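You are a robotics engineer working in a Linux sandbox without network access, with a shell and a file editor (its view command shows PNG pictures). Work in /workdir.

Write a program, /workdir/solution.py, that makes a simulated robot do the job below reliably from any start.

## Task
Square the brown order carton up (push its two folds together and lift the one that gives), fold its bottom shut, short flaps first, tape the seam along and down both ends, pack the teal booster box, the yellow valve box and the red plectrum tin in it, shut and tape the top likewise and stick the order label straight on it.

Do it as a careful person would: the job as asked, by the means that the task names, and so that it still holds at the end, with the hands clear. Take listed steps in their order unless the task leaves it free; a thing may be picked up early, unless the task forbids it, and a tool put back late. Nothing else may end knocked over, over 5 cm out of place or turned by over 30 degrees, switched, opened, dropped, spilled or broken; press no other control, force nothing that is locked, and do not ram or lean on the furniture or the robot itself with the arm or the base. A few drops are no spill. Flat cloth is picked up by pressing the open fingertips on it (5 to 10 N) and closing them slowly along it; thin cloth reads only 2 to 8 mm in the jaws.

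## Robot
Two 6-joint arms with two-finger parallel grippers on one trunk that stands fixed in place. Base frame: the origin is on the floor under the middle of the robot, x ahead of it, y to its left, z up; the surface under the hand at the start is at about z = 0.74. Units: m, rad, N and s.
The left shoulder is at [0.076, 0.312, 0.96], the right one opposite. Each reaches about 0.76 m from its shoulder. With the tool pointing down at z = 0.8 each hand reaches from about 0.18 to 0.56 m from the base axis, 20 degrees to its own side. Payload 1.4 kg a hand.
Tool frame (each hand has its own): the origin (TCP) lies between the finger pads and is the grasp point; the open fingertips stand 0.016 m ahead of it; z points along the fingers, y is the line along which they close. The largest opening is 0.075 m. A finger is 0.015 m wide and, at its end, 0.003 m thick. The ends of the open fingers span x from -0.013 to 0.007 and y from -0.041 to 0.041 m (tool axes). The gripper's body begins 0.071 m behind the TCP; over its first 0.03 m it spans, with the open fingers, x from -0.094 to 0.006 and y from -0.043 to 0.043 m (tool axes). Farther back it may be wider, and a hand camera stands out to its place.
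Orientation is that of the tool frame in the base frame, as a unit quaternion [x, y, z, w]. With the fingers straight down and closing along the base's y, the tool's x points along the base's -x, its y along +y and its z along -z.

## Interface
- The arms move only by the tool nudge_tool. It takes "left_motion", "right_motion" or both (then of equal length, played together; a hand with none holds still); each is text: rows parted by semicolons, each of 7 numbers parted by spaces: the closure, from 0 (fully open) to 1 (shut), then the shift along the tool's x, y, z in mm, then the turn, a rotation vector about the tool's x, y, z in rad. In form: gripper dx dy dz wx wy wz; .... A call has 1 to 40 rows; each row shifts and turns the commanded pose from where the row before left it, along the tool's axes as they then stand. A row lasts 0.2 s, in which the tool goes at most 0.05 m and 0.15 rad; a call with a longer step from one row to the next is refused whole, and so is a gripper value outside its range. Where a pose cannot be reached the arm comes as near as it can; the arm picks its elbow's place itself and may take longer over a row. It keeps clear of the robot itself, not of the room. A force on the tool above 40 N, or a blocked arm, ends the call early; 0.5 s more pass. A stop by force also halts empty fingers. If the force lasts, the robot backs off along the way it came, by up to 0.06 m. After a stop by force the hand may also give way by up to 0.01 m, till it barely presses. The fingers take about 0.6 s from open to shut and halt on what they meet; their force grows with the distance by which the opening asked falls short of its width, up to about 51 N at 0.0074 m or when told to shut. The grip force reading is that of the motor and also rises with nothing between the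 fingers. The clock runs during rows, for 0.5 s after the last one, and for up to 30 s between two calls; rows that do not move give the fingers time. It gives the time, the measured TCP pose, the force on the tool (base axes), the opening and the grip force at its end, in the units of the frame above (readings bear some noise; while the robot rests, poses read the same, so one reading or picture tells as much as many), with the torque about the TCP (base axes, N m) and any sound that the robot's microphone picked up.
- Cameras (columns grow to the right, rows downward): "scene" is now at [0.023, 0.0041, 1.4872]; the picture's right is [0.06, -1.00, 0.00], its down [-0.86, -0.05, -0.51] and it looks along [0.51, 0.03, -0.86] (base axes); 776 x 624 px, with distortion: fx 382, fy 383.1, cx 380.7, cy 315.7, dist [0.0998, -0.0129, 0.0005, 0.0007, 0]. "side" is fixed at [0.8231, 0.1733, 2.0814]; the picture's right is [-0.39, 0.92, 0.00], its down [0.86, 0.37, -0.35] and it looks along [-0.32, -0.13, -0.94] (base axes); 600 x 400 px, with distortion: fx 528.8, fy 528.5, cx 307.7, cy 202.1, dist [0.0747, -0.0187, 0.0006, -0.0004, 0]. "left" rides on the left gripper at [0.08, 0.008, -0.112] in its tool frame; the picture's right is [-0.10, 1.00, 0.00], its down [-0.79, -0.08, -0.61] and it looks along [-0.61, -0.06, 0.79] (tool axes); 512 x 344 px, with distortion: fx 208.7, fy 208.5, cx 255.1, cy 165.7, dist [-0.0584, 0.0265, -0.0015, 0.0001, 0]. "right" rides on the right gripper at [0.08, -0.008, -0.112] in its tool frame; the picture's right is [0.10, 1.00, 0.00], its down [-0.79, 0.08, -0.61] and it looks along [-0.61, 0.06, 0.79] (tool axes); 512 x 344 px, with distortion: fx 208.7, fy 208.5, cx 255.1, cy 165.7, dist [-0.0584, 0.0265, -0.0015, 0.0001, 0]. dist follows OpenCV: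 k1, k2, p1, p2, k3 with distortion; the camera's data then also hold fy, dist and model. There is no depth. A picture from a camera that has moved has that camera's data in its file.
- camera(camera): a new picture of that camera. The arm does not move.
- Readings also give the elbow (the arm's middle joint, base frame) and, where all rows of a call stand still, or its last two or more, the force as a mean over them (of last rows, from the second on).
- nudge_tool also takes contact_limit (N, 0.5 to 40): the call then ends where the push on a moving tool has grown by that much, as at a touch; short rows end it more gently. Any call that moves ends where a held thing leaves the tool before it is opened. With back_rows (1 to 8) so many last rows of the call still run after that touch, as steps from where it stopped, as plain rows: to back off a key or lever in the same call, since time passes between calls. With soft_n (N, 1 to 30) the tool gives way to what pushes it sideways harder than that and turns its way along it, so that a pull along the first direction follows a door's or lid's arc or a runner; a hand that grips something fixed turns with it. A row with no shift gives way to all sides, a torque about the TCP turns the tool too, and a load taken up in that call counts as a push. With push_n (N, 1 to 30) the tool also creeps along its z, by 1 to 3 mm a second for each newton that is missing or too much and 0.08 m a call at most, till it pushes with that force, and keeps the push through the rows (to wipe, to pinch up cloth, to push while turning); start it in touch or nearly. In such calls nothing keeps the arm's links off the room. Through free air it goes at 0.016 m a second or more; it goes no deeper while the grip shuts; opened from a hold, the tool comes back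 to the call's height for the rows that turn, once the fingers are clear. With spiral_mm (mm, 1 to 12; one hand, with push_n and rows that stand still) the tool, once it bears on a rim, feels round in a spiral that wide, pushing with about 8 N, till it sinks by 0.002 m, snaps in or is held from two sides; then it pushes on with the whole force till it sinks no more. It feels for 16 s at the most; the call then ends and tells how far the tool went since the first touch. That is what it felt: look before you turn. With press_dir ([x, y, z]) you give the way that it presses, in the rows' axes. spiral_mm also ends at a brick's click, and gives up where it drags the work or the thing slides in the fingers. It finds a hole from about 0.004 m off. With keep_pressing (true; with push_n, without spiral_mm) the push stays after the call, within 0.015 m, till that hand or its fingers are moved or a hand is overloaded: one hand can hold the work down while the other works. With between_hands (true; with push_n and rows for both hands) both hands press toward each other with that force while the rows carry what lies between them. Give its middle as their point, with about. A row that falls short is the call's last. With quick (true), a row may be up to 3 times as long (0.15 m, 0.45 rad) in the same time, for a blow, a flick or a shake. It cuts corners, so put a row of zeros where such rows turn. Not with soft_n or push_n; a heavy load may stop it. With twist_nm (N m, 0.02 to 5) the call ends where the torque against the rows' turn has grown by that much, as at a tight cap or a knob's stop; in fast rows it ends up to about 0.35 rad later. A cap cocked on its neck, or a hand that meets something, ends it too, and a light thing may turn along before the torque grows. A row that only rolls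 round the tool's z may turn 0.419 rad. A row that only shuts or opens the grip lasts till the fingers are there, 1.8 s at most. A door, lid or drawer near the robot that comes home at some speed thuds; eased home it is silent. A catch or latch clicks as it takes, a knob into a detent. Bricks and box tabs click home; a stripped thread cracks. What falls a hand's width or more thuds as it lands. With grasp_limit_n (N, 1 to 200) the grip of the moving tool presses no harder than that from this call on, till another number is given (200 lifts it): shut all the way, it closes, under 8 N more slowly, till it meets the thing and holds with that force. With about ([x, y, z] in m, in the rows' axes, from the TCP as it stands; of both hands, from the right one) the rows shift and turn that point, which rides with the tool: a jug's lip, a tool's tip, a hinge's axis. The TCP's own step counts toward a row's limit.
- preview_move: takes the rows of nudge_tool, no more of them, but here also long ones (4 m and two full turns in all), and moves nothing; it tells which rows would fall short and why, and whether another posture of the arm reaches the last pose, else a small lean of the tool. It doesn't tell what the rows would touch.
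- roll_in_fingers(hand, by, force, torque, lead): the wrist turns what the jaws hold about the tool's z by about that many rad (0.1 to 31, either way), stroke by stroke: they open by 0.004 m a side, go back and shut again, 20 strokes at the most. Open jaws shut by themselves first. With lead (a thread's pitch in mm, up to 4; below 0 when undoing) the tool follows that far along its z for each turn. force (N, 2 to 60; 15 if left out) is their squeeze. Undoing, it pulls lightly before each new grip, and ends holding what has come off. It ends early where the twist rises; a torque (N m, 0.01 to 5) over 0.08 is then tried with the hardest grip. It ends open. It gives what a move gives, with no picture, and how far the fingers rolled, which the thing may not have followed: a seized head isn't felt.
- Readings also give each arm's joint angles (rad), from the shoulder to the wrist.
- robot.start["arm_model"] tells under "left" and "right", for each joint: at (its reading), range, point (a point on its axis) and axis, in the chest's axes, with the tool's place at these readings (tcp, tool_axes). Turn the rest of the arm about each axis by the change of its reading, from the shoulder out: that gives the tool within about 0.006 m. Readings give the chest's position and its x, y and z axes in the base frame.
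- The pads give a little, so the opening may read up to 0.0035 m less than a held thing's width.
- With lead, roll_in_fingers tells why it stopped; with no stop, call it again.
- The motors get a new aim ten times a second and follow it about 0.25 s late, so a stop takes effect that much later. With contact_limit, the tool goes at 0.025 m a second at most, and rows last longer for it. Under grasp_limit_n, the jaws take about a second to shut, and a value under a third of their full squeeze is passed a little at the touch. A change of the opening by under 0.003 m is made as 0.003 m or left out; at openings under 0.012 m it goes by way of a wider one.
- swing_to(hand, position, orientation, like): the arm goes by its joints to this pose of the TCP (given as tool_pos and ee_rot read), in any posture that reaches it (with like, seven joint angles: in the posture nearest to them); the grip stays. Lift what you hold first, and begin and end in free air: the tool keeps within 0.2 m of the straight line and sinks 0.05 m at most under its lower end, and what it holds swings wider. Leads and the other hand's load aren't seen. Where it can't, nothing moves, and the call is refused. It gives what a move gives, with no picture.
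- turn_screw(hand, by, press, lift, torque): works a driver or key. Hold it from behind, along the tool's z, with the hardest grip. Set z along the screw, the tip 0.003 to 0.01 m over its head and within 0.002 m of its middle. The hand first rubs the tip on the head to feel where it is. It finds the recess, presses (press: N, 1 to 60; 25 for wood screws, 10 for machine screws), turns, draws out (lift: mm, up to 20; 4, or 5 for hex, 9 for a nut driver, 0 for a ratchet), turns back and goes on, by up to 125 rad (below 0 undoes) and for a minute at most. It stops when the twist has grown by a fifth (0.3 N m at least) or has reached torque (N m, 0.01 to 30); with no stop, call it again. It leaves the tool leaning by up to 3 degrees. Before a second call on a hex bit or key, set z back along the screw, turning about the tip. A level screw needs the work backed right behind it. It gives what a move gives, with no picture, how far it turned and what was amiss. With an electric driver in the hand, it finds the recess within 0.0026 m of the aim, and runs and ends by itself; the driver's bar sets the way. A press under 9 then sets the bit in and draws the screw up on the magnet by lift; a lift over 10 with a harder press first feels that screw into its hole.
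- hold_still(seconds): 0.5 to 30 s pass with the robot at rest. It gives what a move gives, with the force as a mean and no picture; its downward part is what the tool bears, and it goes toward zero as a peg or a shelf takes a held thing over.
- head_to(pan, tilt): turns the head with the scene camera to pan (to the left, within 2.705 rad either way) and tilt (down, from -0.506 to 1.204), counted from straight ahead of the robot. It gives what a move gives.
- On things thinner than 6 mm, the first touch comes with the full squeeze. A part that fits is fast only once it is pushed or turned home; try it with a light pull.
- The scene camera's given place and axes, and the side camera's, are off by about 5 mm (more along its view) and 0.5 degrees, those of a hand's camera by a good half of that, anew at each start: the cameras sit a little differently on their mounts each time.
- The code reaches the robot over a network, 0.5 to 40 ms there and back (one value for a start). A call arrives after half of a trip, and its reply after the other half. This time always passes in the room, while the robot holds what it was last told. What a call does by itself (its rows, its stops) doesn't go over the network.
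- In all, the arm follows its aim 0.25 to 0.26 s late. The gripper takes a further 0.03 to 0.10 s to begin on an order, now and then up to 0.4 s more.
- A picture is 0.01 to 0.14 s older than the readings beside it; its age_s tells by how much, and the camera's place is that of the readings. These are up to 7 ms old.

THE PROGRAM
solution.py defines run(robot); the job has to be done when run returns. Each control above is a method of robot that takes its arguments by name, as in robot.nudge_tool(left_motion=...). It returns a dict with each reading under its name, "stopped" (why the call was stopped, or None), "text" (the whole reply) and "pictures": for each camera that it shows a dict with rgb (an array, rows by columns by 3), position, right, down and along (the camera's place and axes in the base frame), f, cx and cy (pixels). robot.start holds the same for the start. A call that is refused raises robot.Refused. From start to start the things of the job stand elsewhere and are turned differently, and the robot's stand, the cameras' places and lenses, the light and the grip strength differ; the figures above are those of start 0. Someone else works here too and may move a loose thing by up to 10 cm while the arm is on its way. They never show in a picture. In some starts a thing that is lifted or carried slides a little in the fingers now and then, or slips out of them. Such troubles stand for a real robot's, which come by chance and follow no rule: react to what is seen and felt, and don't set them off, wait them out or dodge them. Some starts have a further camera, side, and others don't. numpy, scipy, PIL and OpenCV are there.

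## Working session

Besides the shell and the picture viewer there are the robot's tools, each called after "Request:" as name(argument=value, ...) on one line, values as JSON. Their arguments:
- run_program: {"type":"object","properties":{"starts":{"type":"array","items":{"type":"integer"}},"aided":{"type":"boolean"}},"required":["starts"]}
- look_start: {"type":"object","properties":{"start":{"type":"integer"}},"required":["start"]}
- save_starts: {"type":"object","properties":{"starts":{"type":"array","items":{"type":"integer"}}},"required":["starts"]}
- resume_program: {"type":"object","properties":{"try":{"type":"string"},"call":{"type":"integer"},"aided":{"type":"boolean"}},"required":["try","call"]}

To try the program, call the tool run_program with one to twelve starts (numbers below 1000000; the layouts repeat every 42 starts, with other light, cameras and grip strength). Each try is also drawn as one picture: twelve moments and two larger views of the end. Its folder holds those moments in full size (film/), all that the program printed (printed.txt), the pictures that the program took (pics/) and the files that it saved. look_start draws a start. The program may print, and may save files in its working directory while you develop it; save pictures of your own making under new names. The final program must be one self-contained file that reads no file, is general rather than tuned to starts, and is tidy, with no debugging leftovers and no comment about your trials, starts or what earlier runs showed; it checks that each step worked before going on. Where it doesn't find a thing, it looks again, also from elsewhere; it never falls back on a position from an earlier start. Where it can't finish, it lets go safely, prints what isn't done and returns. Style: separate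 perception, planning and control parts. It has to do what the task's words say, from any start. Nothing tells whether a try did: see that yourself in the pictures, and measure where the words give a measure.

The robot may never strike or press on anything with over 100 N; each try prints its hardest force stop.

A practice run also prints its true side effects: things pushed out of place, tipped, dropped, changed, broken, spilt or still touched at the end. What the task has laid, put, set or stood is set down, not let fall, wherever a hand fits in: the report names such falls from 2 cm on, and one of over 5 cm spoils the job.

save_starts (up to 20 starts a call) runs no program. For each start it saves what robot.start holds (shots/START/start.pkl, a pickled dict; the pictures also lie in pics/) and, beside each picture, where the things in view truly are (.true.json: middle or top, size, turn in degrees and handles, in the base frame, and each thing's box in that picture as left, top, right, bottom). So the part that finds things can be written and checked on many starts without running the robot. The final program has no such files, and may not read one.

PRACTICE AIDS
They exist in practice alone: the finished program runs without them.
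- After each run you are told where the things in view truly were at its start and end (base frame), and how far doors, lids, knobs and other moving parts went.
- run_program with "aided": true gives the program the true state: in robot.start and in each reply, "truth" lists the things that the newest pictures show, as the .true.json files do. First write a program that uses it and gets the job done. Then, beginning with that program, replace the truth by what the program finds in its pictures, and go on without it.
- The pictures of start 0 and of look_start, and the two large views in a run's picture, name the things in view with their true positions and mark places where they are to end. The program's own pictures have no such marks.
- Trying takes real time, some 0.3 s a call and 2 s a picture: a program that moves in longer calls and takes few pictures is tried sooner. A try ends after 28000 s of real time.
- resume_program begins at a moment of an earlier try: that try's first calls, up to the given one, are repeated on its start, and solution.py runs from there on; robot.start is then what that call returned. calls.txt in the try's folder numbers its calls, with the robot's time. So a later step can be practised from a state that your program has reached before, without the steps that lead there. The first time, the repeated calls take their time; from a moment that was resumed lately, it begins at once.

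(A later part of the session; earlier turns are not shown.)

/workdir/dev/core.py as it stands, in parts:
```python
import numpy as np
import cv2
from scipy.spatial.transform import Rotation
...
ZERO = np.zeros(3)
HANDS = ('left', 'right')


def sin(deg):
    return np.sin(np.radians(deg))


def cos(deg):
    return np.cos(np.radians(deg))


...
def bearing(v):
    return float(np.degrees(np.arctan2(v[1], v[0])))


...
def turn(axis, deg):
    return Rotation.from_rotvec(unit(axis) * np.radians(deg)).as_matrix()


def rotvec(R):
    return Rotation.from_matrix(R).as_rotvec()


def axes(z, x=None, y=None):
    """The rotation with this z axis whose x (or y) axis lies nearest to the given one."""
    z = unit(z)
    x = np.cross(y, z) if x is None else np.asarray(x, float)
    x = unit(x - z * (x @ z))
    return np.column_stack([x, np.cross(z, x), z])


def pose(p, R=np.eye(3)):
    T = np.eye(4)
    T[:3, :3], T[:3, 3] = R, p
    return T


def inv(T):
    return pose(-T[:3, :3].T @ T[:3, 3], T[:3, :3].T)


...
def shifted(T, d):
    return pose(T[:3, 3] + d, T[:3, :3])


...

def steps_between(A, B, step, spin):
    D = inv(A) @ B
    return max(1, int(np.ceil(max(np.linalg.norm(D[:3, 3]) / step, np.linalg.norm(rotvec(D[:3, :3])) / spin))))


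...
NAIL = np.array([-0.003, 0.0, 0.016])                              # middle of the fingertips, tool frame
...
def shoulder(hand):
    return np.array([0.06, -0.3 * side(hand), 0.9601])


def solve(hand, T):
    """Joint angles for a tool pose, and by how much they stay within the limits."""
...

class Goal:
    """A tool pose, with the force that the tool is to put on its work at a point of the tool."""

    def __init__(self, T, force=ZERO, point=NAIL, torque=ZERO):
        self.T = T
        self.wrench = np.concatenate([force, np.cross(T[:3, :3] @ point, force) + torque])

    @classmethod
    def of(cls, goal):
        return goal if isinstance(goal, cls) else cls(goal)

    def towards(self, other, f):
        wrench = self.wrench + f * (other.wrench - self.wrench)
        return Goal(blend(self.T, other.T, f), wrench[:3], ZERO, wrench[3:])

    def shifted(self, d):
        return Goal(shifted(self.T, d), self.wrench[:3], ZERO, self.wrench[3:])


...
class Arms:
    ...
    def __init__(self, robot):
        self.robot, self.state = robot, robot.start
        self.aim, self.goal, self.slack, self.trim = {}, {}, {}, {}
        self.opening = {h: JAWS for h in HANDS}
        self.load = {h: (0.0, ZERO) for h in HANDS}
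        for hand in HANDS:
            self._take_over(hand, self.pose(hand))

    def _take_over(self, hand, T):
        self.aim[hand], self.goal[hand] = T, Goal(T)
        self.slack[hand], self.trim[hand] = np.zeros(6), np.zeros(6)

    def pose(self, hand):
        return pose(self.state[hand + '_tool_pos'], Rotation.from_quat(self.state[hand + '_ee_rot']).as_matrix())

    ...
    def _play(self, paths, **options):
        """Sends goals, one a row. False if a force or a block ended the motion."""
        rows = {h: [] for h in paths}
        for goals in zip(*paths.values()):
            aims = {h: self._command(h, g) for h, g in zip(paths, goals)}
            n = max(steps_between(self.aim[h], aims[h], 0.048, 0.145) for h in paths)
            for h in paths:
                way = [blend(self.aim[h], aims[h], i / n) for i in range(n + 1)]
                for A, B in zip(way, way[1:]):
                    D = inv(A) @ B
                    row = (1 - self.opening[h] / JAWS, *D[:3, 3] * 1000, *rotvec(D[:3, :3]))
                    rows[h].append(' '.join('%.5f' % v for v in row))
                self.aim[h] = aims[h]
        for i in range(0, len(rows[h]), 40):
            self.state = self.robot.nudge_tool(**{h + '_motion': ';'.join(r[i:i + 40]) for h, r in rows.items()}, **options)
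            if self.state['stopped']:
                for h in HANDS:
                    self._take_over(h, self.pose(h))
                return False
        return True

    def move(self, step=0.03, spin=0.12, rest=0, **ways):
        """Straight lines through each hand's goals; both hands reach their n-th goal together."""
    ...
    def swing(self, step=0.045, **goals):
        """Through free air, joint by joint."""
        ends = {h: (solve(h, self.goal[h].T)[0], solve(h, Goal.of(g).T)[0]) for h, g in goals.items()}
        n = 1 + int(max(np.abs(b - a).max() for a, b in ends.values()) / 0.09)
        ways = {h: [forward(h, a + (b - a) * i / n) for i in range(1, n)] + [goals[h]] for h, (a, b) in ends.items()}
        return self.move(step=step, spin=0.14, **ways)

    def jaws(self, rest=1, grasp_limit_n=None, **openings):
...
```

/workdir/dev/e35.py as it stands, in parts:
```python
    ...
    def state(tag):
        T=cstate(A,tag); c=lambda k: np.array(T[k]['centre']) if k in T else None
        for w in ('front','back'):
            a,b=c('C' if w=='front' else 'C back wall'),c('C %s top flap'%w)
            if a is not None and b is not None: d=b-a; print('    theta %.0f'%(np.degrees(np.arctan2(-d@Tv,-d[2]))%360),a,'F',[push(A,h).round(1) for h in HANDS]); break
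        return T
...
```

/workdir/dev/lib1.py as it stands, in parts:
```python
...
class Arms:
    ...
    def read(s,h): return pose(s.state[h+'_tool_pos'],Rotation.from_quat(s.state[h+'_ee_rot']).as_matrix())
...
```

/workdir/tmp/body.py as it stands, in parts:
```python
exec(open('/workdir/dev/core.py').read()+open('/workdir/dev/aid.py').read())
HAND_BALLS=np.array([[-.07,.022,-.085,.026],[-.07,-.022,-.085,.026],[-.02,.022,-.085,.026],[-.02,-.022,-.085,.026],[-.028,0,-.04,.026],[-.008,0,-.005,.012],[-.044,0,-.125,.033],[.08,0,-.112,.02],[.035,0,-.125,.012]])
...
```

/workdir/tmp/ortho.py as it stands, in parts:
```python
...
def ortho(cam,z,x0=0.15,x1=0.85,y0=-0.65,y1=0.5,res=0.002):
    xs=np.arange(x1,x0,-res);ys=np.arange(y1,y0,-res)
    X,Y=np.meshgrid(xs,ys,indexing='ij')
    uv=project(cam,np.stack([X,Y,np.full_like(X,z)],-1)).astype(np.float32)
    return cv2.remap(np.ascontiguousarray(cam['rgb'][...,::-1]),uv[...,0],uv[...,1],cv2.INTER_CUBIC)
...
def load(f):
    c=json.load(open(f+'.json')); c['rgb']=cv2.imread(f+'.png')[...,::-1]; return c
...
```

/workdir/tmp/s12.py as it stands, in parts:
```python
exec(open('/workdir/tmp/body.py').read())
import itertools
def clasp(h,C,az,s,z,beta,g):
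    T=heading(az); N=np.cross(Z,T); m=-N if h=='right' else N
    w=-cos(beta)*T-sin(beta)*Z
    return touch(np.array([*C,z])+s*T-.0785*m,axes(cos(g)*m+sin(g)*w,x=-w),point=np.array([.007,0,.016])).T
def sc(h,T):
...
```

Request:
resume_program(try="061_start8", call=20, aided=true)

```text
start 8: the program ran to its end; ended at 48 s after 41 calls; force stops 0; side effects: none; picture: runs/062_start8/film.png
truly, at the start (base frame, m): brown order carton middle [0.465, 0.09, 0.742], turned -90.0 degrees; teal booster box middle [0.403, 0.35, 0.765], turned -90.0 degrees; brown order carton inside top [0.42, 0.09, 0.818], turned -90.0 degrees; yellow valve box middle [0.486, 0.35, 0.764], turned -90.0 degrees; red plectrum tin middle [0.568, 0.35, 0.755], turned -90.0 degrees; order label middle [0.669, -0.15, 0.815], turned -90.0 degrees; brown order carton back bottom flap middle [0.376, -0.06, 0.751], turned to 0.0 degrees (shut 90.0, open 0.0); brown order carton front bottom flap middle [0.376, 0.09, 0.742], turned to 0.0 degrees (shut 90.0, open 0.0); brown order carton left bottom flap middle [0.38, 0.125, 0.748], turned to 0.0 degrees (shut 90.0, open 0.0); brown order carton back wall middle [0.465, -0.06, 0.751], turned to 178.0 degrees (shut 90.0, open 0.0); order tray middle [0.485, 0.35, 0.746], turned -90.0 degrees; brown order carton left wall middle [0.465, 0.125, 0.748], turned to 2.0 degrees (shut 90.0, open 0.0); brown order carton back top flap middle [0.554, -0.06, 0.751], turned to 0.0 degrees (shut 90.0, open 0.0); brown order carton left top flap middle [0.55, 0.125, 0.748], turned to 0.0 degrees (shut 90.0, open 0.0); brown order carton front top flap middle [0.554, 0.09, 0.742], turned to 0.0 degrees (shut 90.0, open 0.0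); red tape gun middle [0.496, -0.3, 0.769], turned 0.0 degrees
truly, at the end (base frame, m): brown order carton middle [0.466, 0.09, 0.742], turned -91.0 degrees; teal booster box middle [0.403, 0.35, 0.765], turned -90.0 degrees; brown order carton inside top [0.421, 0.091, 0.818], turned -91.0 degrees; yellow valve box middle [0.486, 0.35, 0.764], turned -90.0 degrees; red plectrum tin middle [0.568, 0.35, 0.755], turned -90.0 degrees; order label middle [0.484, -0.036, 0.753], turned -91.0 degrees; brown order carton right bottom flap middle [0.378, -0.094, 0.744], turned to -0.0 degrees (shut 90.0, open 0.0); brown order carton left wall middle [0.466, 0.125, 0.748], turned to 2.0 degrees (shut 90.0, open 0.0); brown order carton back bottom flap middle [0.375, -0.058, 0.751], turned to 0.0 degrees (shut 90.0, open 0.0); brown order carton left top flap middle [0.551, 0.124, 0.748], turned to 0.0 degrees (shut 90.0, open 0.0); brown order carton right wall middle [0.463, -0.095, 0.744], turned to 2.0 degrees (shut 90.0, open 0.0); brown order carton front top flap middle [0.555, 0.089, 0.742], turned to 0.1 degrees (shut 90.0, open 0.0); brown order carton left bottom flap middle [0.382, 0.127, 0.748], turned to 0.0 degrees (shut 90.0, open 0.0); brown order carton back wall middle [0.464, -0.06, 0.751], turned to 178.0 degrees (shut 90.0, open 0.0); brown order carton front bottom flap middle [0.377, 0.092, 0.742], turned to 0.1 degrees (shut 90.0, open 0.0); order tray middle [0.485, 0.35, 0.746], turned -90.0 degrees
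truly, parts that move: brown order carton back bottom flap turns from 90 (shut) to 0 (open) degrees: 0 at the start, 0 to 0 on the way, 0 at the end; brown order carton front bottom flap turns from 90 (shut) to 0 (open) degrees: 0 at the start, 0 to 0.1 on the way, 0.1 at the end; brown order carton left bottom flap turns from 90 (shut) to 0 (open) degrees: 0 at the start, 0 to 0 on the way, 0 at the end; brown order carton back wall turns from 90 (shut) to 0 (open) degrees: 178 at the start, 178 to 178 on the way, 178 at the end; brown order carton left wall turns from 90 (shut) to 0 (open) degrees: 2 at the start, 2 to 2 on the way, 2 at the end; brown order carton back top flap turns from 90 (shut) to 0 (open) degrees: 0 at the start, 0 to 0 on the way, 0 at the end; brown order carton left top flap turns from 90 (shut) to 0 (open) degrees: 0 at the start, 0 to 0 on the way, 0 at the end; brown order carton front top flap turns from 90 (shut) to 0 (open) degrees: 0 at the start, 0 to 0.1 on the way, 0.1 at the end
over 20.6 [ 0.466 -0.029  0.84 ] F [1.2 0.1 0. ] [0.496, -0.034, 0.808] [0.076, 0.114, 0.0] -90.0 43 [0.771, 0.845] [0.465, 0.09, 0.742]
arc 42 22.2 [ 0.468 -0.028  0.822] F [ 1.  -0.  -0.4] [0.498, -0.033, 0.79] [0.076, 0.114, 0.0] -90.0 43 [0.753, 0.826] [0.465, 0.09, 0.742]
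arc 30 23.9 [ 0.456 -0.029  0.804] F [0.2 0.1 0.3] [0.494, -0.035, 0.78] [0.076, 0.114, 0.0] -90.0 30 [0.753, 0.808] [0.465, 0.09, 0.742]
arc 18 25.4 [ 0.448 -0.029  0.786] F [-0.1  0.   0.2] [0.489, -0.035, 0.771] [0.076, 0.114, 0.0] -90.0 19 [0.753, 0.79] [0.465, 0.09, 0.742]
arc 8 26.8 [ 0.444 -0.03   0.768] F [-0.4  0.2  0.5] [0.487, -0.036, 0.763] [0.076, 0.114, 0.0] -90.0 2 [0.753, 0.773] [0.464, 0.089, 0.742]
arc 4 27.9 [ 0.445 -0.03   0.768] F [ 0.6  0.2 -1.1] [0.487, -0.036, 0.762] [0.076, 0.114, 0.0] -91.0 0 [0.753, 0.772] [0.466, 0.09, 0.742]
pressed 33.9 [ 0.445 -0.03   0.768] F [ 0.8  0.3 -1.3] [0.487, -0.036, 0.762] [0.076, 0.114, 0.0] -91.0 0 [0.752, 0.772] [0.466, 0.09, 0.742]
open 35.5 [ 0.446 -0.03   0.768] F [ 0.6  0.4 -1.3] [0.486, -0.036, 0.759] [0.076, 0.114, 0.0] -91.0 0 [0.752, 0.767] [0.466, 0.09, 0.742]
back 36.8 [ 0.437 -0.03   0.767] F [-1.4  0.1 -0.3] [0.485, -0.036, 0.757] [0.076, 0.114, 0.0] -91.0 1 [0.751, 0.763] [0.466, 0.09, 0.744]
back 38.2 [ 0.424 -0.031  0.767] F [-0.7  0.2 -0. ] [0.484, -0.036, 0.754] [0.076, 0.114, 0.0] -91.0 1 [0.751, 0.756] [0.466, 0.09, 0.744]
back 40.0 [ 0.402 -0.033  0.767] F [-1.4 -0.1  1.1] [0.484, -0.036, 0.754] [0.076, 0.114, 0.0] -91.0 1 [0.752, 0.755] [0.466, 0.09, 0.743]
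rubbed 45.1 [ 0.363 -0.129  0.88 ] F [ 2.4 -0.1 -1.1] [0.484, -0.036, 0.753] [0.076, 0.114, 0.0] -91.0 0 [0.753, 0.753] [0.466, 0.09, 0.742]
end 47.5 [ 0.363 -0.129  0.88 ] F [ 2.4 -0.1 -1.1] [0.484, -0.036, 0.753] [0.076, 0.114, 0.0] -91.0 0 [0.753, 0.753] [0.466, 0.09, 0.742]
```

```bash
cd /workdir; ls runs/062_start8/pics/*.png | tail -8; python3 - <<'E'
import sys,glob; sys.path.insert(0,'/workdir/tmp')
from ortho import *
f=sorted(glob.glob('/workdir/runs/062_start8/pics/*scene.png'))[-1][:-4]
a=ortho(load(f),.753,.3,.8,-.3,.3,.001)
b=cv2.imread(sorted(glob.glob('/workdir/runs/062_start8/pics/*left.png'))[-1]); b=cv2.resize(b,None,fx=500/344,fy=500/344)
c=ortho(pickle.load(open('/workdir/shots/11/start.pkl','rb'))['pictures']['scene'],.74,.5,1.0,-.1,.5,.001)
cv2.imwrite('/workdir/tmp/a.png',np.hstack([a[:500],b[:500],c[:500]]))
E
```

```text
runs/062_start8/pics/055_right.png
runs/062_start8/pics/056_scene.png
runs/062_start8/pics/058_right.png
runs/062_start8/pics/059_scene.png
runs/062_start8/pics/063_left.png
runs/062_start8/pics/064_scene.png
runs/062_start8/pics/066_left.png
runs/062_start8/pics/067_scene.png
```

View /workdir/tmp/a.png

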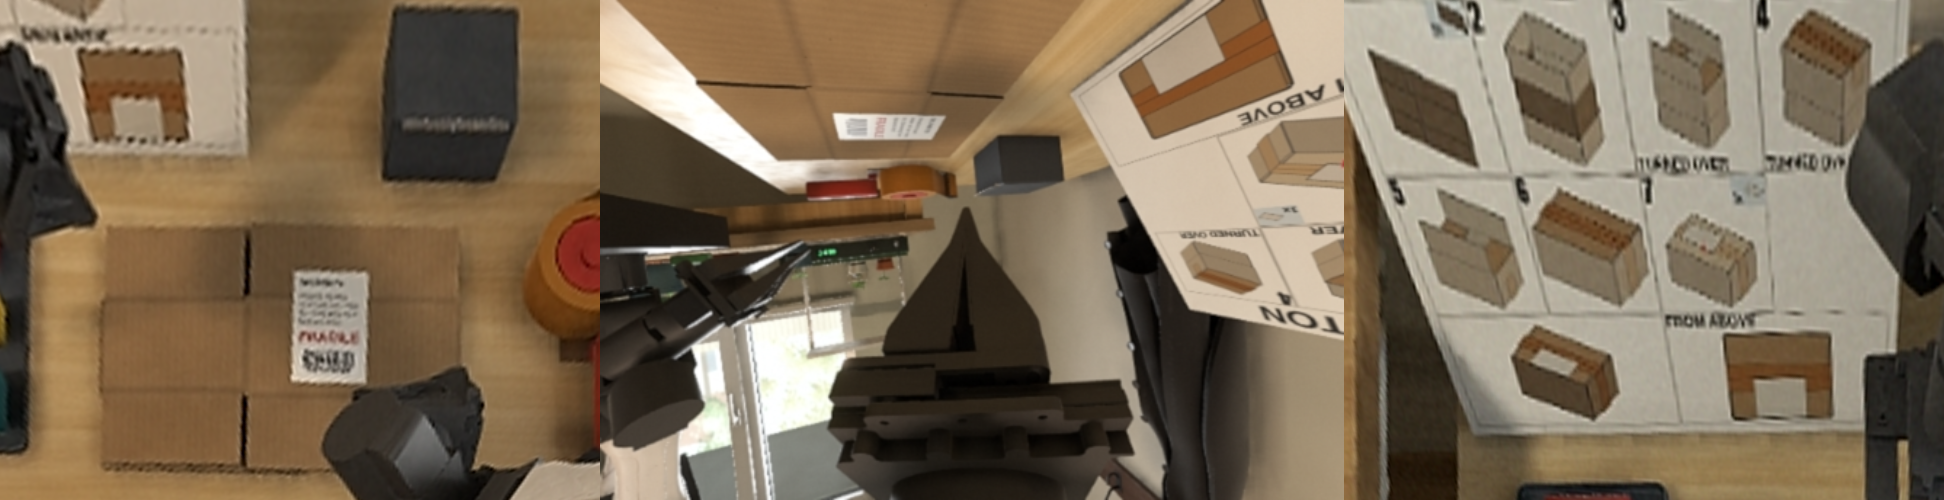

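```bash
cd /workdir; grep -n -A4 "^def tool\|^def bearing\|^def carton\|^NAIL\|^TIP" dev/lib1.py | head -60; grep -v "^  " runs/029_start8/printed.txt | head -12; head -20 runs/024_start8/printed.txt; head -5 runs/033_start8/printed.txt; head -12 runs/047_start8/printed.txt; head -30 runs/050_start8/printed.txt
```

```text
25:TIP=0.016
26-def tip_pose(p,R): return pose(np.asarray(p)-TIP*R[:,2],R)
27-LOW=np.array([-2.583,-1.536,0.035,-1.536,0.035,-2.059]); HIGH=np.array([3.019,2.059,3.054,1.536,3.107,2.059])
28-def side(h): return 1 if h=='right' else -1
29-def solve(h,T):
--
151:NAIL=np.array([-0.003,0,TIP])
152-def tip(A,h): return at(A.read(h),NAIL)
153-def TP(p,R): return pose(p-R@NAIL,R)
154:def bearing(h,G,F,point=None):
155-    q=solve(h,G)[0]
156-    return forward(h,q+jacobian(h,q,at(G,NAIL) if point is None else point)[:3].T@F/KP)
157:def carton(T):
158-    c=np.array(T['C']['centre']); c[2]=0.74; return c,heading(T['C']['yaw'])
159:def tool(u,lean):
160-    return axes(np.sin(np.radians(lean))*u-np.cos(np.radians(lean))*Z,x=-np.cross(Z,u))
161-L,W,H,FL,TH=.22,.15,.10,.075,.0035
162-O=np.zeros(3)
163-def held(h,p,R,off,F=O):
shift t 28.4 [0.463, 0.023, 0.744] -87.0 1 lt=3 lw=95 F [4.9, 4.3, -3.9] [7.7, 0.3, 9.0]
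left off t 32.2 [0.463, 0.023, 0.742] -87.0 0 lw=99 F [-0.4, -0.7, -2.5] [-6.6, -1.4, 9.9]
over t 34.9 [0.463, 0.011, 0.742] -87.0 0 lw=135 F [-0.1, -0.6, -1.3] [-8.7, -5.2, 8.0]
back t 47.8 [0.465, -0.022, 0.742] -88.0 0 lw=117 F [0.2, -0.1, -1.4] [8.9, 3.9, 2.7]
free t 49.3 [0.465, -0.022, 0.742] -88.0 0 lw=92 F [-1.0, 0.4, -1.2] [-1.6, -0.3, -2.5]
[[np.float64(0.6), np.float64(0.54)], [np.float64(0.39), np.float64(0.54)], [np.float64(0.56), np.float64(0.54)], [np.float64(0.65), np.float64(0.57)], [np.float64(-0.11), np.float64(-0.58)], [np.float64(0.02), np.float64(-0.43)]]
ready t 55.7 [0.465, -0.022, 0.742] -88.0 0 lw=92 F [-0.3, 1.8, 2.6] [0.9, -2.3, 2.7]
clasp t 57.6 [0.476, -0.016, 0.742] -83.0 0 lw=86 F [-5.2, 7.3, 5.3] [-0.7, -6.3, 3.8]
lift t 59.0 [0.478, -0.017, 0.764] -84.0 11 lw=99 F [0.1, 5.2, -4.3] [3.4, -5.7, -4.6]
45 t 62.2 [0.455, -0.016, 0.762] -92.0 11 lb=4 lw=104 F [-6.1, 0.5, -1.1] [-5.9, -0.7, -0.3]
90 t 65.1 [0.45, -0.012, 0.742] -90.0 0 lw=92 F [-8.1, -0.1, 0.7] [-8.6, -0.3, 1.0]
down t 66.7 [0.45, -0.012, 0.742] -90.0 0 lw=92 F [-2.0, 3.9, 13.7] [-1.8, -3.7, 14.1]
touch t 10.1 C [0.465, 0.087, 0.742] -90.0 0  FL [0.8, 1.3, 2.5] FR [-1.0, -0.8, 2.2]
    tips [0.467 0.194 0.743] [ 0.468 -0.156  0.756] D 0.350 lean [31, -33]
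2 10 t 11.5 C [0.465, 0.087, 0.742] -90.0 0  FL [-2.8, 6.8, 3.5] FR [-0.6, -6.4, -0.4]
    tips [0.466 0.192 0.742] [ 0.468 -0.154  0.757] D 0.346 lean [31, -33]
12 16 t 13.2 C [0.463, 0.087, 0.743] -91.0 1  FL [3.8, 12.9, 3.0] FR [3.1, -12.1, -4.1]
    tips [0.466 0.189 0.743] [ 0.459 -0.152  0.764] D 0.342 lean [31, -33]
14 22 t 14.6 C [0.463, 0.087, 0.742] -91.0 0 lw=6 FL [-1.1, 18.4, 3.7] FR [3.8, -18.0, -2.8]
    tips [0.466 0.188 0.743] [ 0.458 -0.15   0.768] D 0.338 lean [32, -33]
25 20 t 16.0 C [0.463, 0.086, 0.742] -91.0 0 lw=17 FL [-2.4, 16.6, 4.5] FR [1.1, -17.3, -0.7]
    tips [0.466 0.188 0.743] [ 0.459 -0.145  0.796] D 0.338 lean [32, -33]
35 15 t 17.2 C [0.463, 0.086, 0.742] -91.0 0 lw=27 FL [-2.4, 13.2, 2.6] FR [0.7, -13.0, -0.2]
    tips [0.466 0.19  0.743] [ 0.459 -0.137  0.82 ] D 0.336 lean [31, -32]
50 12 t 18.6 C [0.463, 0.086, 0.742] -91.0 0 lw=44 FL [-3.4, 9.6, 1.9] FR [-0.1, -9.8, 3.8]
    tips [0.466 0.192 0.742] [ 0.46  -0.112  0.856] D 0.324 lean [31, -32]
65 10 t 19.9 C [0.463, 0.086, 0.742] -91.0 0 lw=62 FL [0.3, 6.0, 2.4] FR [-0.8, -7.5, 6.7]
    tips [0.466 0.193 0.741] [ 0.46  -0.075  0.885] D 0.304 lean [31, -33]
80 8 t 21.3 C [0.462, 0.086, 0.742] -91.0 0 lw=81 FL [-3.2, 3.1, 2.5] FR [-10.2, -5.5, 1.6]
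    tips [0.466 0.194 0.74 ] [ 0.46  -0.03   0.902] D 0.276 lean [30, -34]
95 7 t 22.9 C [0.463, 0.086, 0.742] -91.0 0 lw=96 rw=96 FL [1.7, 2.9, 3.9] FR [-8.7, -6.7, 1.7]
    tips [0.466 0.194 0.74 ] [0.46  0.009 0.904] D 0.248 lean [30, -34]
  ! out of reach right -0.055 [0.132 0.848 0.647 1.591 0.962 0.098]
pinch t 59.8 [0.469, -0.021, 0.744] -89.0 2 bb=-18 lw=92 F [0.2, -0.4, -1.5] [1.0, 1.2, -3.5]
turn t 64.3 [0.338, 0.001, 0.873] -91.0 91 bb=-8 lw=89 F [-0.2, -0.2, -2.6] [-10.5, -3.0, -3.6]
down t 65.5 [0.335, 0.007, 0.871] -90.0 92 bb=-8 lw=89 F [-0.8, -0.8, -1.5] [6.9, 0.3, 6.2]
free t 69.0 [0.333, 0.003, 0.866] -91.0 90 bb=-5 lw=89 F [-0.3, -0.8, -1.2] [-5.4, -0.2, -3.4]
start t 106.6 [0.386, -0.085, 0.866] -30.0 90 bb=-5 lb=93 lw=87 rb=99 miss [ 3 -2 10] [ 0 -1  1]
10 True t 114.7 [0.386, -0.085, 0.869] -30.0 91 bb=-3 fb=7 lb=93 lw=87 rb=99 miss [-1  0 -3] [0 1 0]
20 True t 115.6 [0.386, -0.084, 0.869] -30.0 91 fb=13 lb=93 lw=87 rb=99 miss [-1  0 -3] [ 0 -2  0]
30 True t 118.5 [0.39, -0.079, 0.866] -30.0 90 bt=3 fb=18 lb=93 lw=87 rb=99 miss [ 1  2 -2] [-1 -2 -2]
42 False t 122.2 [0.391, -0.078, 0.866] -30.0 90 bb=5 fb=32 lb=93 lw=87 rb=99 miss [ 1  2 -1] [3 2 4]
55 False t 126.0 [0.39, -0.079, 0.866] -30.0 90 bb=5 fb=50 lb=93 lw=87 rb=99 miss [ 0  0 -1] [3 2 5]
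70 True t 128.2 [0.389, -0.082, 0.866] -30.0 89 bb=4 fb=77 lb=93 lw=88 rb=99 miss [-1 -2  2] [2 1 1]
85 False t 132.0 [0.387, -0.084, 0.866] -30.0 89 fb=90 ft=5 lb=93 lw=87 rb=99 miss [ 0 -3  3] [1 2 3]
second t 134.0 [0.387, -0.084, 0.866] -30.0 90 fb=90 ft=5 lb=93 lw=87 rb=99 miss [ 3  1 -1] [1 3 3]
10 True t 135.1 [0.387, -0.085, 0.866] -30.0 90 bb=5 fb=90 ft=6 lb=93 lw=87 rb=99 miss [ 0  2 -1] [1 2 3]
20 True t 136.2 [0.385, -0.088, 0.866] -30.0 90 bb=14 fb=90 ft=9 lb=93 lw=87 rb=99 miss [-1 -3  2] [-2 -1  3]
30 True t 138.1 [0.382, -0.092, 0.865] -30.0 89 bb=16 fb=90 ft=12 lb=93 lw=87 rb=99 miss [-2  2 -3] [-4 -5  1]
touch 209.1 roller [-132.   -4.  -53.] lam 2 F [ 2.4 -0.1  0.7] L [ -2.3   0.4 -19.2] gunerr [-2.  3. -7.] C [0.384, -0.089, 0.866] -30.0 90 bb=91 fb=90 ft=8 [] 
press 210.3 roller [-128.   -5.  -53.] lam 2 F [6.1 0.5 0.7] L [ -2.3   0.4 -19.2] gunerr [-5.  4. -8.] C [0.384, -0.089, 0.866] -30.0 90 bb=91 fb=90 [] 
up 212.1 roller [-128.   -8.   -9.] lam 2 F [6.1 1.1 1.9] L [ -2.3   0.4 -19.2] gunerr [-6.  4. -7.] C [0.384, -0.089, 0.866] -30.0 90 bb=91 fb=90 ft=8 [] ['heard: rip']
rim 0.008 213.4 roller [-70.  -5.  17.] lam -4 F [0.1 1.6 2.8] L [ -2.3   0.4 -19.2] gunerr [ 0.  2. -7.] C [0.384, -0.089, 0.866] -30.0 90 bb=91 fb=90 ft=8 [] ['heard: rip']
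corner 215.2 roller [-67.  -3.  15.] lam 1 F [-0.2  1.  -4.8] L [ -2.3   0.4 -19.2] gunerr [-1.  2. -6.] C [0.384, -0.089, 0.866] -30.0 90 bb=91 fb=90 ft=8 [] ['heard: rip']
top 216.8 roller [-53.  -2.  16.] lam 6 F [ 0.4 -0.4 -6.8] L [ -2.3   0.4 -19.1] gunerr [-1.  3. -6.] C [0.384, -0.089, 0.866] -30.0 90 bb=91 fb=90 ft=8 [] ['heard: rip']
top 218.3 roller [-13.  -4.  16.] lam 6 F [ 0.5  0.5 -6. ] L [ -2.3   0.4 -19.1] gunerr [-2.  3. -6.] C [0.384, -0.089, 0.866] -30.0 90 bb=91 fb=90 ft=8 [] ['heard: rip']
left up 220.1 roller [-13.  -4.  16.] lam 6 F [ 0.4  0.5 -6.1] L [0.9 0.3 1.2] gunerr [-2.  2. -7.] C [0.384, -0.089, 0.866] -30.0 90 bb=91 fb=90 ft=8 [] 
left on 225.2 roller [-12.  -4.  16.] lam 6 F [ 0.4  0.6 -6. ] L [  0.1   0.4 -12. ] gunerr [-2.  2. -6.] C [0.384, -0.089, 0.866] -30.0 90 bb=90 fb=90 [] 
top 228.6 roller [50. -7. 19.] lam 17 F [ 0.2 -0.5 -6.9] L [  0.6   0.2 -11.8] gunerr [-3.  3. -8.] C [0.384, -0.089, 0.866] -30.0 90 bb=90 fb=90 [] ['heard: rip, rip']
top 231.6 roller [100. -11.  19.] lam 29 F [-0.3 -1.2 -7.1] L [  0.6   0.1 -11.7] gunerr [-4.  3. -8.] C [0.384, -0.089, 0.866] -30.0 90 bb=90 fb=90 [] ['heard: rip, rip']
top 233.9 roller [115. -11.  18.] lam 44 F [ 0.1  0.1 -3.9] L [  0.6   0.1 -11.6] gunerr [-3.  1. -9.] C [0.385, -0.089, 0.866] -30.0 90 bb=90 fb=90 [] 
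corner 236.1 roller [124.   0.  -1.] lam 52 F [-2.8  0.4  1.6] L [  0.7   0.1 -11.5] gunerr [-0. -0. -9.] C [0.385, -0.089, 0.866] -30.0 90 bb=90 fb=90 [] 
wall 237.5 roller [123.   1. -26.] lam 52 F [-5.  -0.6 -0.4] L [  0.6   0.1 -11.7] gunerr [-0. -1. -9.] C [0.385, -0.09, 0.866] -30.0 90 bb=90 fb=90 [] ['heard: rip']
wall 238.8 roller [123.  -1. -51.] lam 53 F [-4.9 -0.4 -0.6] L [  0.7   0.  -11.6] gunerr [-1. -1. -9.] C [0.385, -0.09, 0.866] -30.0 90 bb=90 fb=90 [] ['heard: rip']
cut 42 240.4 roller [112.   1. -47.] lam 44 F [-2.8  0.2 -0.6] L [  0.9  -0.1 -11.4] gunerr [ -1.   0. -10.] C [0.396, -0.097, 0.866] -28.0 90 bb=90 fb=90 [] 
cut 32 242.0 roller [114.  -1. -45.] lam 34 F [-3.6 -1.2 -2. ] L [  0.9  -0.1 -11.4] gunerr [  1.   2. -11.] C [0.397, -0.096, 0.866] -28.0 90 bb=90 fb=90 [] ['heard: snap']
cut 22 243.6 roller [116. -12. -36.] lam 24 F [-3.3 -0.4 -1.8] L [  1.   -0.1 -11.4] gunerr [  1.   3. -11.] C [0.397, -0.096, 0.866] -28.0 90 bb=90 fb=90 [] 
off 245.1 roller [150.  -7. -46.] lam 26 F [ 0.2  0.2 -0.1] L [  1.   -0.1 -11.3] gunerr [ -3.   3. -11.] C [0.397, -0.096, 0.866] -28.0 90 bb=90 fb=90 [] 
off 247.5 roller [149. -10.  60.] lam 25 F [0.5 1.4 0.2] L [  1.   -0.2 -11.3] gunerr [ -2.   2. -11.] C [0.397, -0.096, 0.866] -28.0 90 bb=90 fb=90 [] 
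```

```bash
cd /workdir; cp dev/core.py dev/core_v1.py; python3 - <<'E'
s=open('dev/core.py').read()
s=s.replace('''def inv(T):''','''def flat_pose(x, y, deg, z=TABLE):
    return pose([x, y, z], turn(Z, deg))


def yaw_of(T):
    return bearing(T[:3, 0])


def inv(T):''')
s=s.replace('''HANDS = ('left', 'right')
''','''HANDS = ('left', 'right')
TABLE = 0.74
''')
s=s.replace('''def steps_between(''','''def apart(A, B):
    """Distance and angle (degrees) between two poses."""
    return np.linalg.norm(A[:3, 3] - B[:3, 3]), np.degrees(np.linalg.norm(rotvec(A[:3, :3].T @ B[:3, :3])))


def near(A, B, distance, angle):
    return bool(np.all(np.array(apart(A, B)) < (distance, angle)))


def corners(low, high):
    return np.array([[x, y, z] for x in (low[0], high[0]) for y in (low[1], high[1]) for z in (low[2], high[2])])


def steps_between(''')
s=s.replace('''    D = inv(A) @ B
    return max(1, int(np.ceil(max(np.linalg.norm(D[:3, 3]) / step, np.linalg.norm(rotvec(D[:3, :3])) / spin))))''','''    distance, angle = apart(A, B)
    return max(1, int(np.ceil(max(distance / step, np.radians(angle) / spin))))''')
s=s.replace('''class Goal:''','''def pointing(towards, pitch):
    """The tool pointing this way over the table and so many degrees downward, with its camera underneath."""
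    return axes(cos(pitch) * towards - sin(pitch) * Z, x=-sin(pitch) * towards - cos(pitch) * Z)


def reach(hand, places, R, point=NAIL):
    """The least margin to the joint limits with a point of the tool at these places."""
    return min(solve(hand, pose(p - R @ point, R))[1] for p in np.atleast_2d(places))


def eased(hand, places, R, point=NAIL, margin=0.08):
    """The orientation, tipped forward or back as little as the arm needs to reach all these places."""
    across = np.cross(np.mean(np.atleast_2d(places), axis=0) - shoulder(hand), Z)
    options = [turn(across, deg) @ R for deg in sorted(range(-20, 46, 2), key=abs)]
    for option in options:
        if reach(hand, places, option, point) >= margin:
            return option
    return max(options, key=lambda option: reach(hand, places, option, point))


class Goal:''')
s=s.replace('''        self.load = {h: (0.0, ZERO) for h in HANDS}
''','''        self.load = {h: (0.0, ZERO) for h in HANDS}
        self.sounds = []
''')
s=s.replace('''            if self.state['stopped']:
''','''            self.sounds += [sound for sound in ('rip', 'snap', 'thud') if re.search(r'heard:.*\\b' + sound, self.state['text'])]
            if self.state['stopped']:
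''')
s=s.replace('import numpy as np\nimport cv2','import itertools\nimport re\n\nimport cv2\nimport numpy as np')
s=s.replace('''        return self.move(step=step, spin=0.14, **ways)
''','''        self.move(step=step, spin=0.14, rest=1, **ways)
        for hand in goals:
            goal = Goal.of(goals[hand]).T
            if not near(self.pose(hand), goal, 0.025, 10):
                self._swing_by_robot(hand, goal)

    def _swing_by_robot(self, hand, T):
        """Lets the robot find the way where it would not follow the rows; this also makes its aim known again."""
        try:
            self.state = self.robot.swing_to(hand=hand, position=list(T[:3, 3]),
                                             orientation=list(Rotation.from_matrix(T[:3, :3]).as_quat()))
        except self.robot.Refused:
            T = None
        self._take_over(hand, self.pose(hand) if T is None or self.state['stopped'] else T)

    def shift(self, step=0.03, **offsets):
        """Moves on from the last goals, without their forces."""
        return self.move(step=step, **{h: shifted(self.goal[h].T, d) for h, d in offsets.items()})
''')
open('dev/core.py','w').write(s)
E
cat > dev/things.py <<'E'


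# ======================================================================================
# The things of the job
# ======================================================================================
# The carton's frame lies on the table, x along the long walls. Its origin is under the middle of the
# carton, or of the lower long wall while the carton is still flat or lies as a tube.
LENGTH, WIDTH, HEIGHT, FLAP, BOARD = 0.22, 0.15, 0.10, 0.075, 0.0035
END, FLANK = LENGTH / 2 + BOARD, WIDTH / 2 + BOARD         # from the middle to the outer faces
BOTTOM_UP, UPRIGHT = 0.1775, 0.105                         # height of the upper long flaps' hinges
FLOOR = 0.008                                              # height of the upright carton's floor

# The gun's frame is in the middle of its handle, x towards its head, z up while it lies on the table.
GUN_LEVEL, GUN_WEIGHT = TABLE + 0.029, 4.0
GUN_BALANCE = np.array([0.11, 0.01, 0.0])
ROLL, ROLL_RADIUS = np.array([0.1295, 0.026, 0.0]), 0.0535
ROLLER, ROLLER_RADIUS = np.array([0.2355, -0.0335, 0.0]), 0.012
TAIL = 0.055                                               # of tape down each end wall

# Items and label have their frames in their middles, x along their length (away from the robot, for the label).
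ITEMS = {'red plectrum tin': np.array([0.085, 0.052, 0.022]),
         'teal booster box': np.array([0.105, 0.055, 0.042]),
         'yellow valve box': np.array([0.100, 0.040, 0.040])}
TRAY_LEVEL = TABLE + 0.004
LABEL, LABEL_LEVEL = np.array([0.114, 0.076, 0.0]), TABLE + 0.075


class Failed(Exception):
    """A step could not be done."""
E
cat > dev/vision.py <<'E'


# ======================================================================================
# Perception
# ======================================================================================
class Picture:
    """A camera's picture and the geometry that it was taken with."""

    def __init__(self, shot):
        self.rgb = np.ascontiguousarray(shot['rgb'])
        self.position = np.array(shot['position'], float)
        self.axes = np.column_stack([shot['right'], shot['down'], shot['along']])
        self.focal = np.array([shot['f'], shot.get('fy', shot['f'])])
        self.centre = np.array([shot['cx'], shot['cy']])
        self.dist = np.array(shot.get('dist', np.zeros(5)), float)

    def project(self, points):
        local = (points - self.position) @ self.axes
        depth = np.maximum(local[..., 2], 1e-3)
        x, y = np.clip(local[..., 0] / depth, -2, 2), np.clip(local[..., 1] / depth, -2, 2)
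        k1, k2, p1, p2, k3 = self.dist
        r2 = x * x + y * y
        gain = 1 + r2 * (k1 + r2 * (k2 + r2 * k3))
        bent = np.stack([x * gain + 2 * p1 * x * y + p2 * (r2 + 2 * x * x), y * gain + p1 * (r2 + 2 * y * y) + 2 * p2 * x * y], -1)
        return bent * self.focal + self.centre

    def plan_view(self, xs, ys, level):
        """The colours that the points of a level grid have in the picture; rows go with x, columns with y."""
        grid = np.stack(np.meshgrid(xs, ys, [level], indexing='ij'), -1)[:, :, 0]
        pixels = self.project(grid).astype(np.float32)
        return cv2.remap(self.rgb, pixels[..., 0], pixels[..., 1], cv2.INTER_LINEAR).astype(np.float32)


def find_table_edge(picture):
    """How far ahead the table begins: the farthest strong step from dark to light that runs all along."""
    xs = np.arange(0.14, 0.42, 0.002)
    light = np.log(picture.plan_view(xs, np.arange(-0.45, 0.25, 0.004), TABLE)[..., 0] + 10)
    steps = np.median(light[6:] - light[:-6], axis=1)
    strong = np.flatnonzero(steps > 0.5 * steps.max())
    return xs[3 + strong[-1]] - 0.004


def find_clutter(picture, edge):
    """Points round whatever stands on the table and is less brown than it."""
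    xs, ys = np.arange(edge + 0.015, 0.75, 0.004), np.arange(-0.33, 0.40, 0.004)
    colours = cv2.blur(picture.plan_view(xs, ys, TABLE), (3, 3))
    blueness = (colours[..., 2] + 3) / (colours[..., 0] + 3)
    other = (blueness > 1.45 * np.percentile(blueness, 30)).astype(np.uint8)
    other = cv2.morphologyEx(other, cv2.MORPH_OPEN, np.ones((3, 3), np.uint8))
    rows, columns = np.nonzero(other - cv2.erode(other, np.ones((3, 3), np.uint8)))
    return np.column_stack([xs[rows], ys[columns]])
E
cat > tmp/v1.py <<'E'
import pickle,json,glob
exec(''.join(open('/workdir/dev/%s.py'%f).read() for f in ('core','things','vision')))
tiles=[]
for i in range(42):
    P=Picture(pickle.load(open('/workdir/shots/%d/start.pkl'%i,'rb'))['pictures']['scene'])
    e=find_table_edge(P); print(i,'%.3f'%e,end='; ')
    r=.0036; o=P.plan_view(np.arange(.85,.15,-r),np.arange(.52,-.62,-r),TABLE)[...,::-1].astype(np.uint8).copy()
    for x,y in find_clutter(P,e): o[int((.85-x)/r),int((.52-y)/r)]=(0,255,0)
    o[int((.85-e)/r),::3]=(255,0,255); tiles.append(o)
cv2.imwrite('/workdir/tmp/a.png',np.vstack([np.hstack(tiles[i:i+6]) for i in range(0,42,6)]))
E
python3 tmp/v1.py
```

```text
0 0.222; 1 0.258; 2 0.214; 3 0.230; 4 0.250; 5 0.272; 6 0.222; 7 0.214; 8 0.260; 9 0.268; 10 0.316; 11 0.190; 12 0.272; 13 0.300; 14 0.306; 15 0.268; 16 0.310; 17 0.190; 18 0.256; 19 0.220; 20 0.220; 21 0.214; 22 0.192; 23 0.284; 24 0.268; 25 0.208; 26 0.222; 27 0.272; 28 0.218; 29 0.212; 30 0.310; 31 0.322; 32 0.264; 33 0.262; 34 0.264; 35 0.264; 36 0.258; 37 0.268; 38 0.266; 39 0.212; 40 0.260; 41 0.360; 
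```

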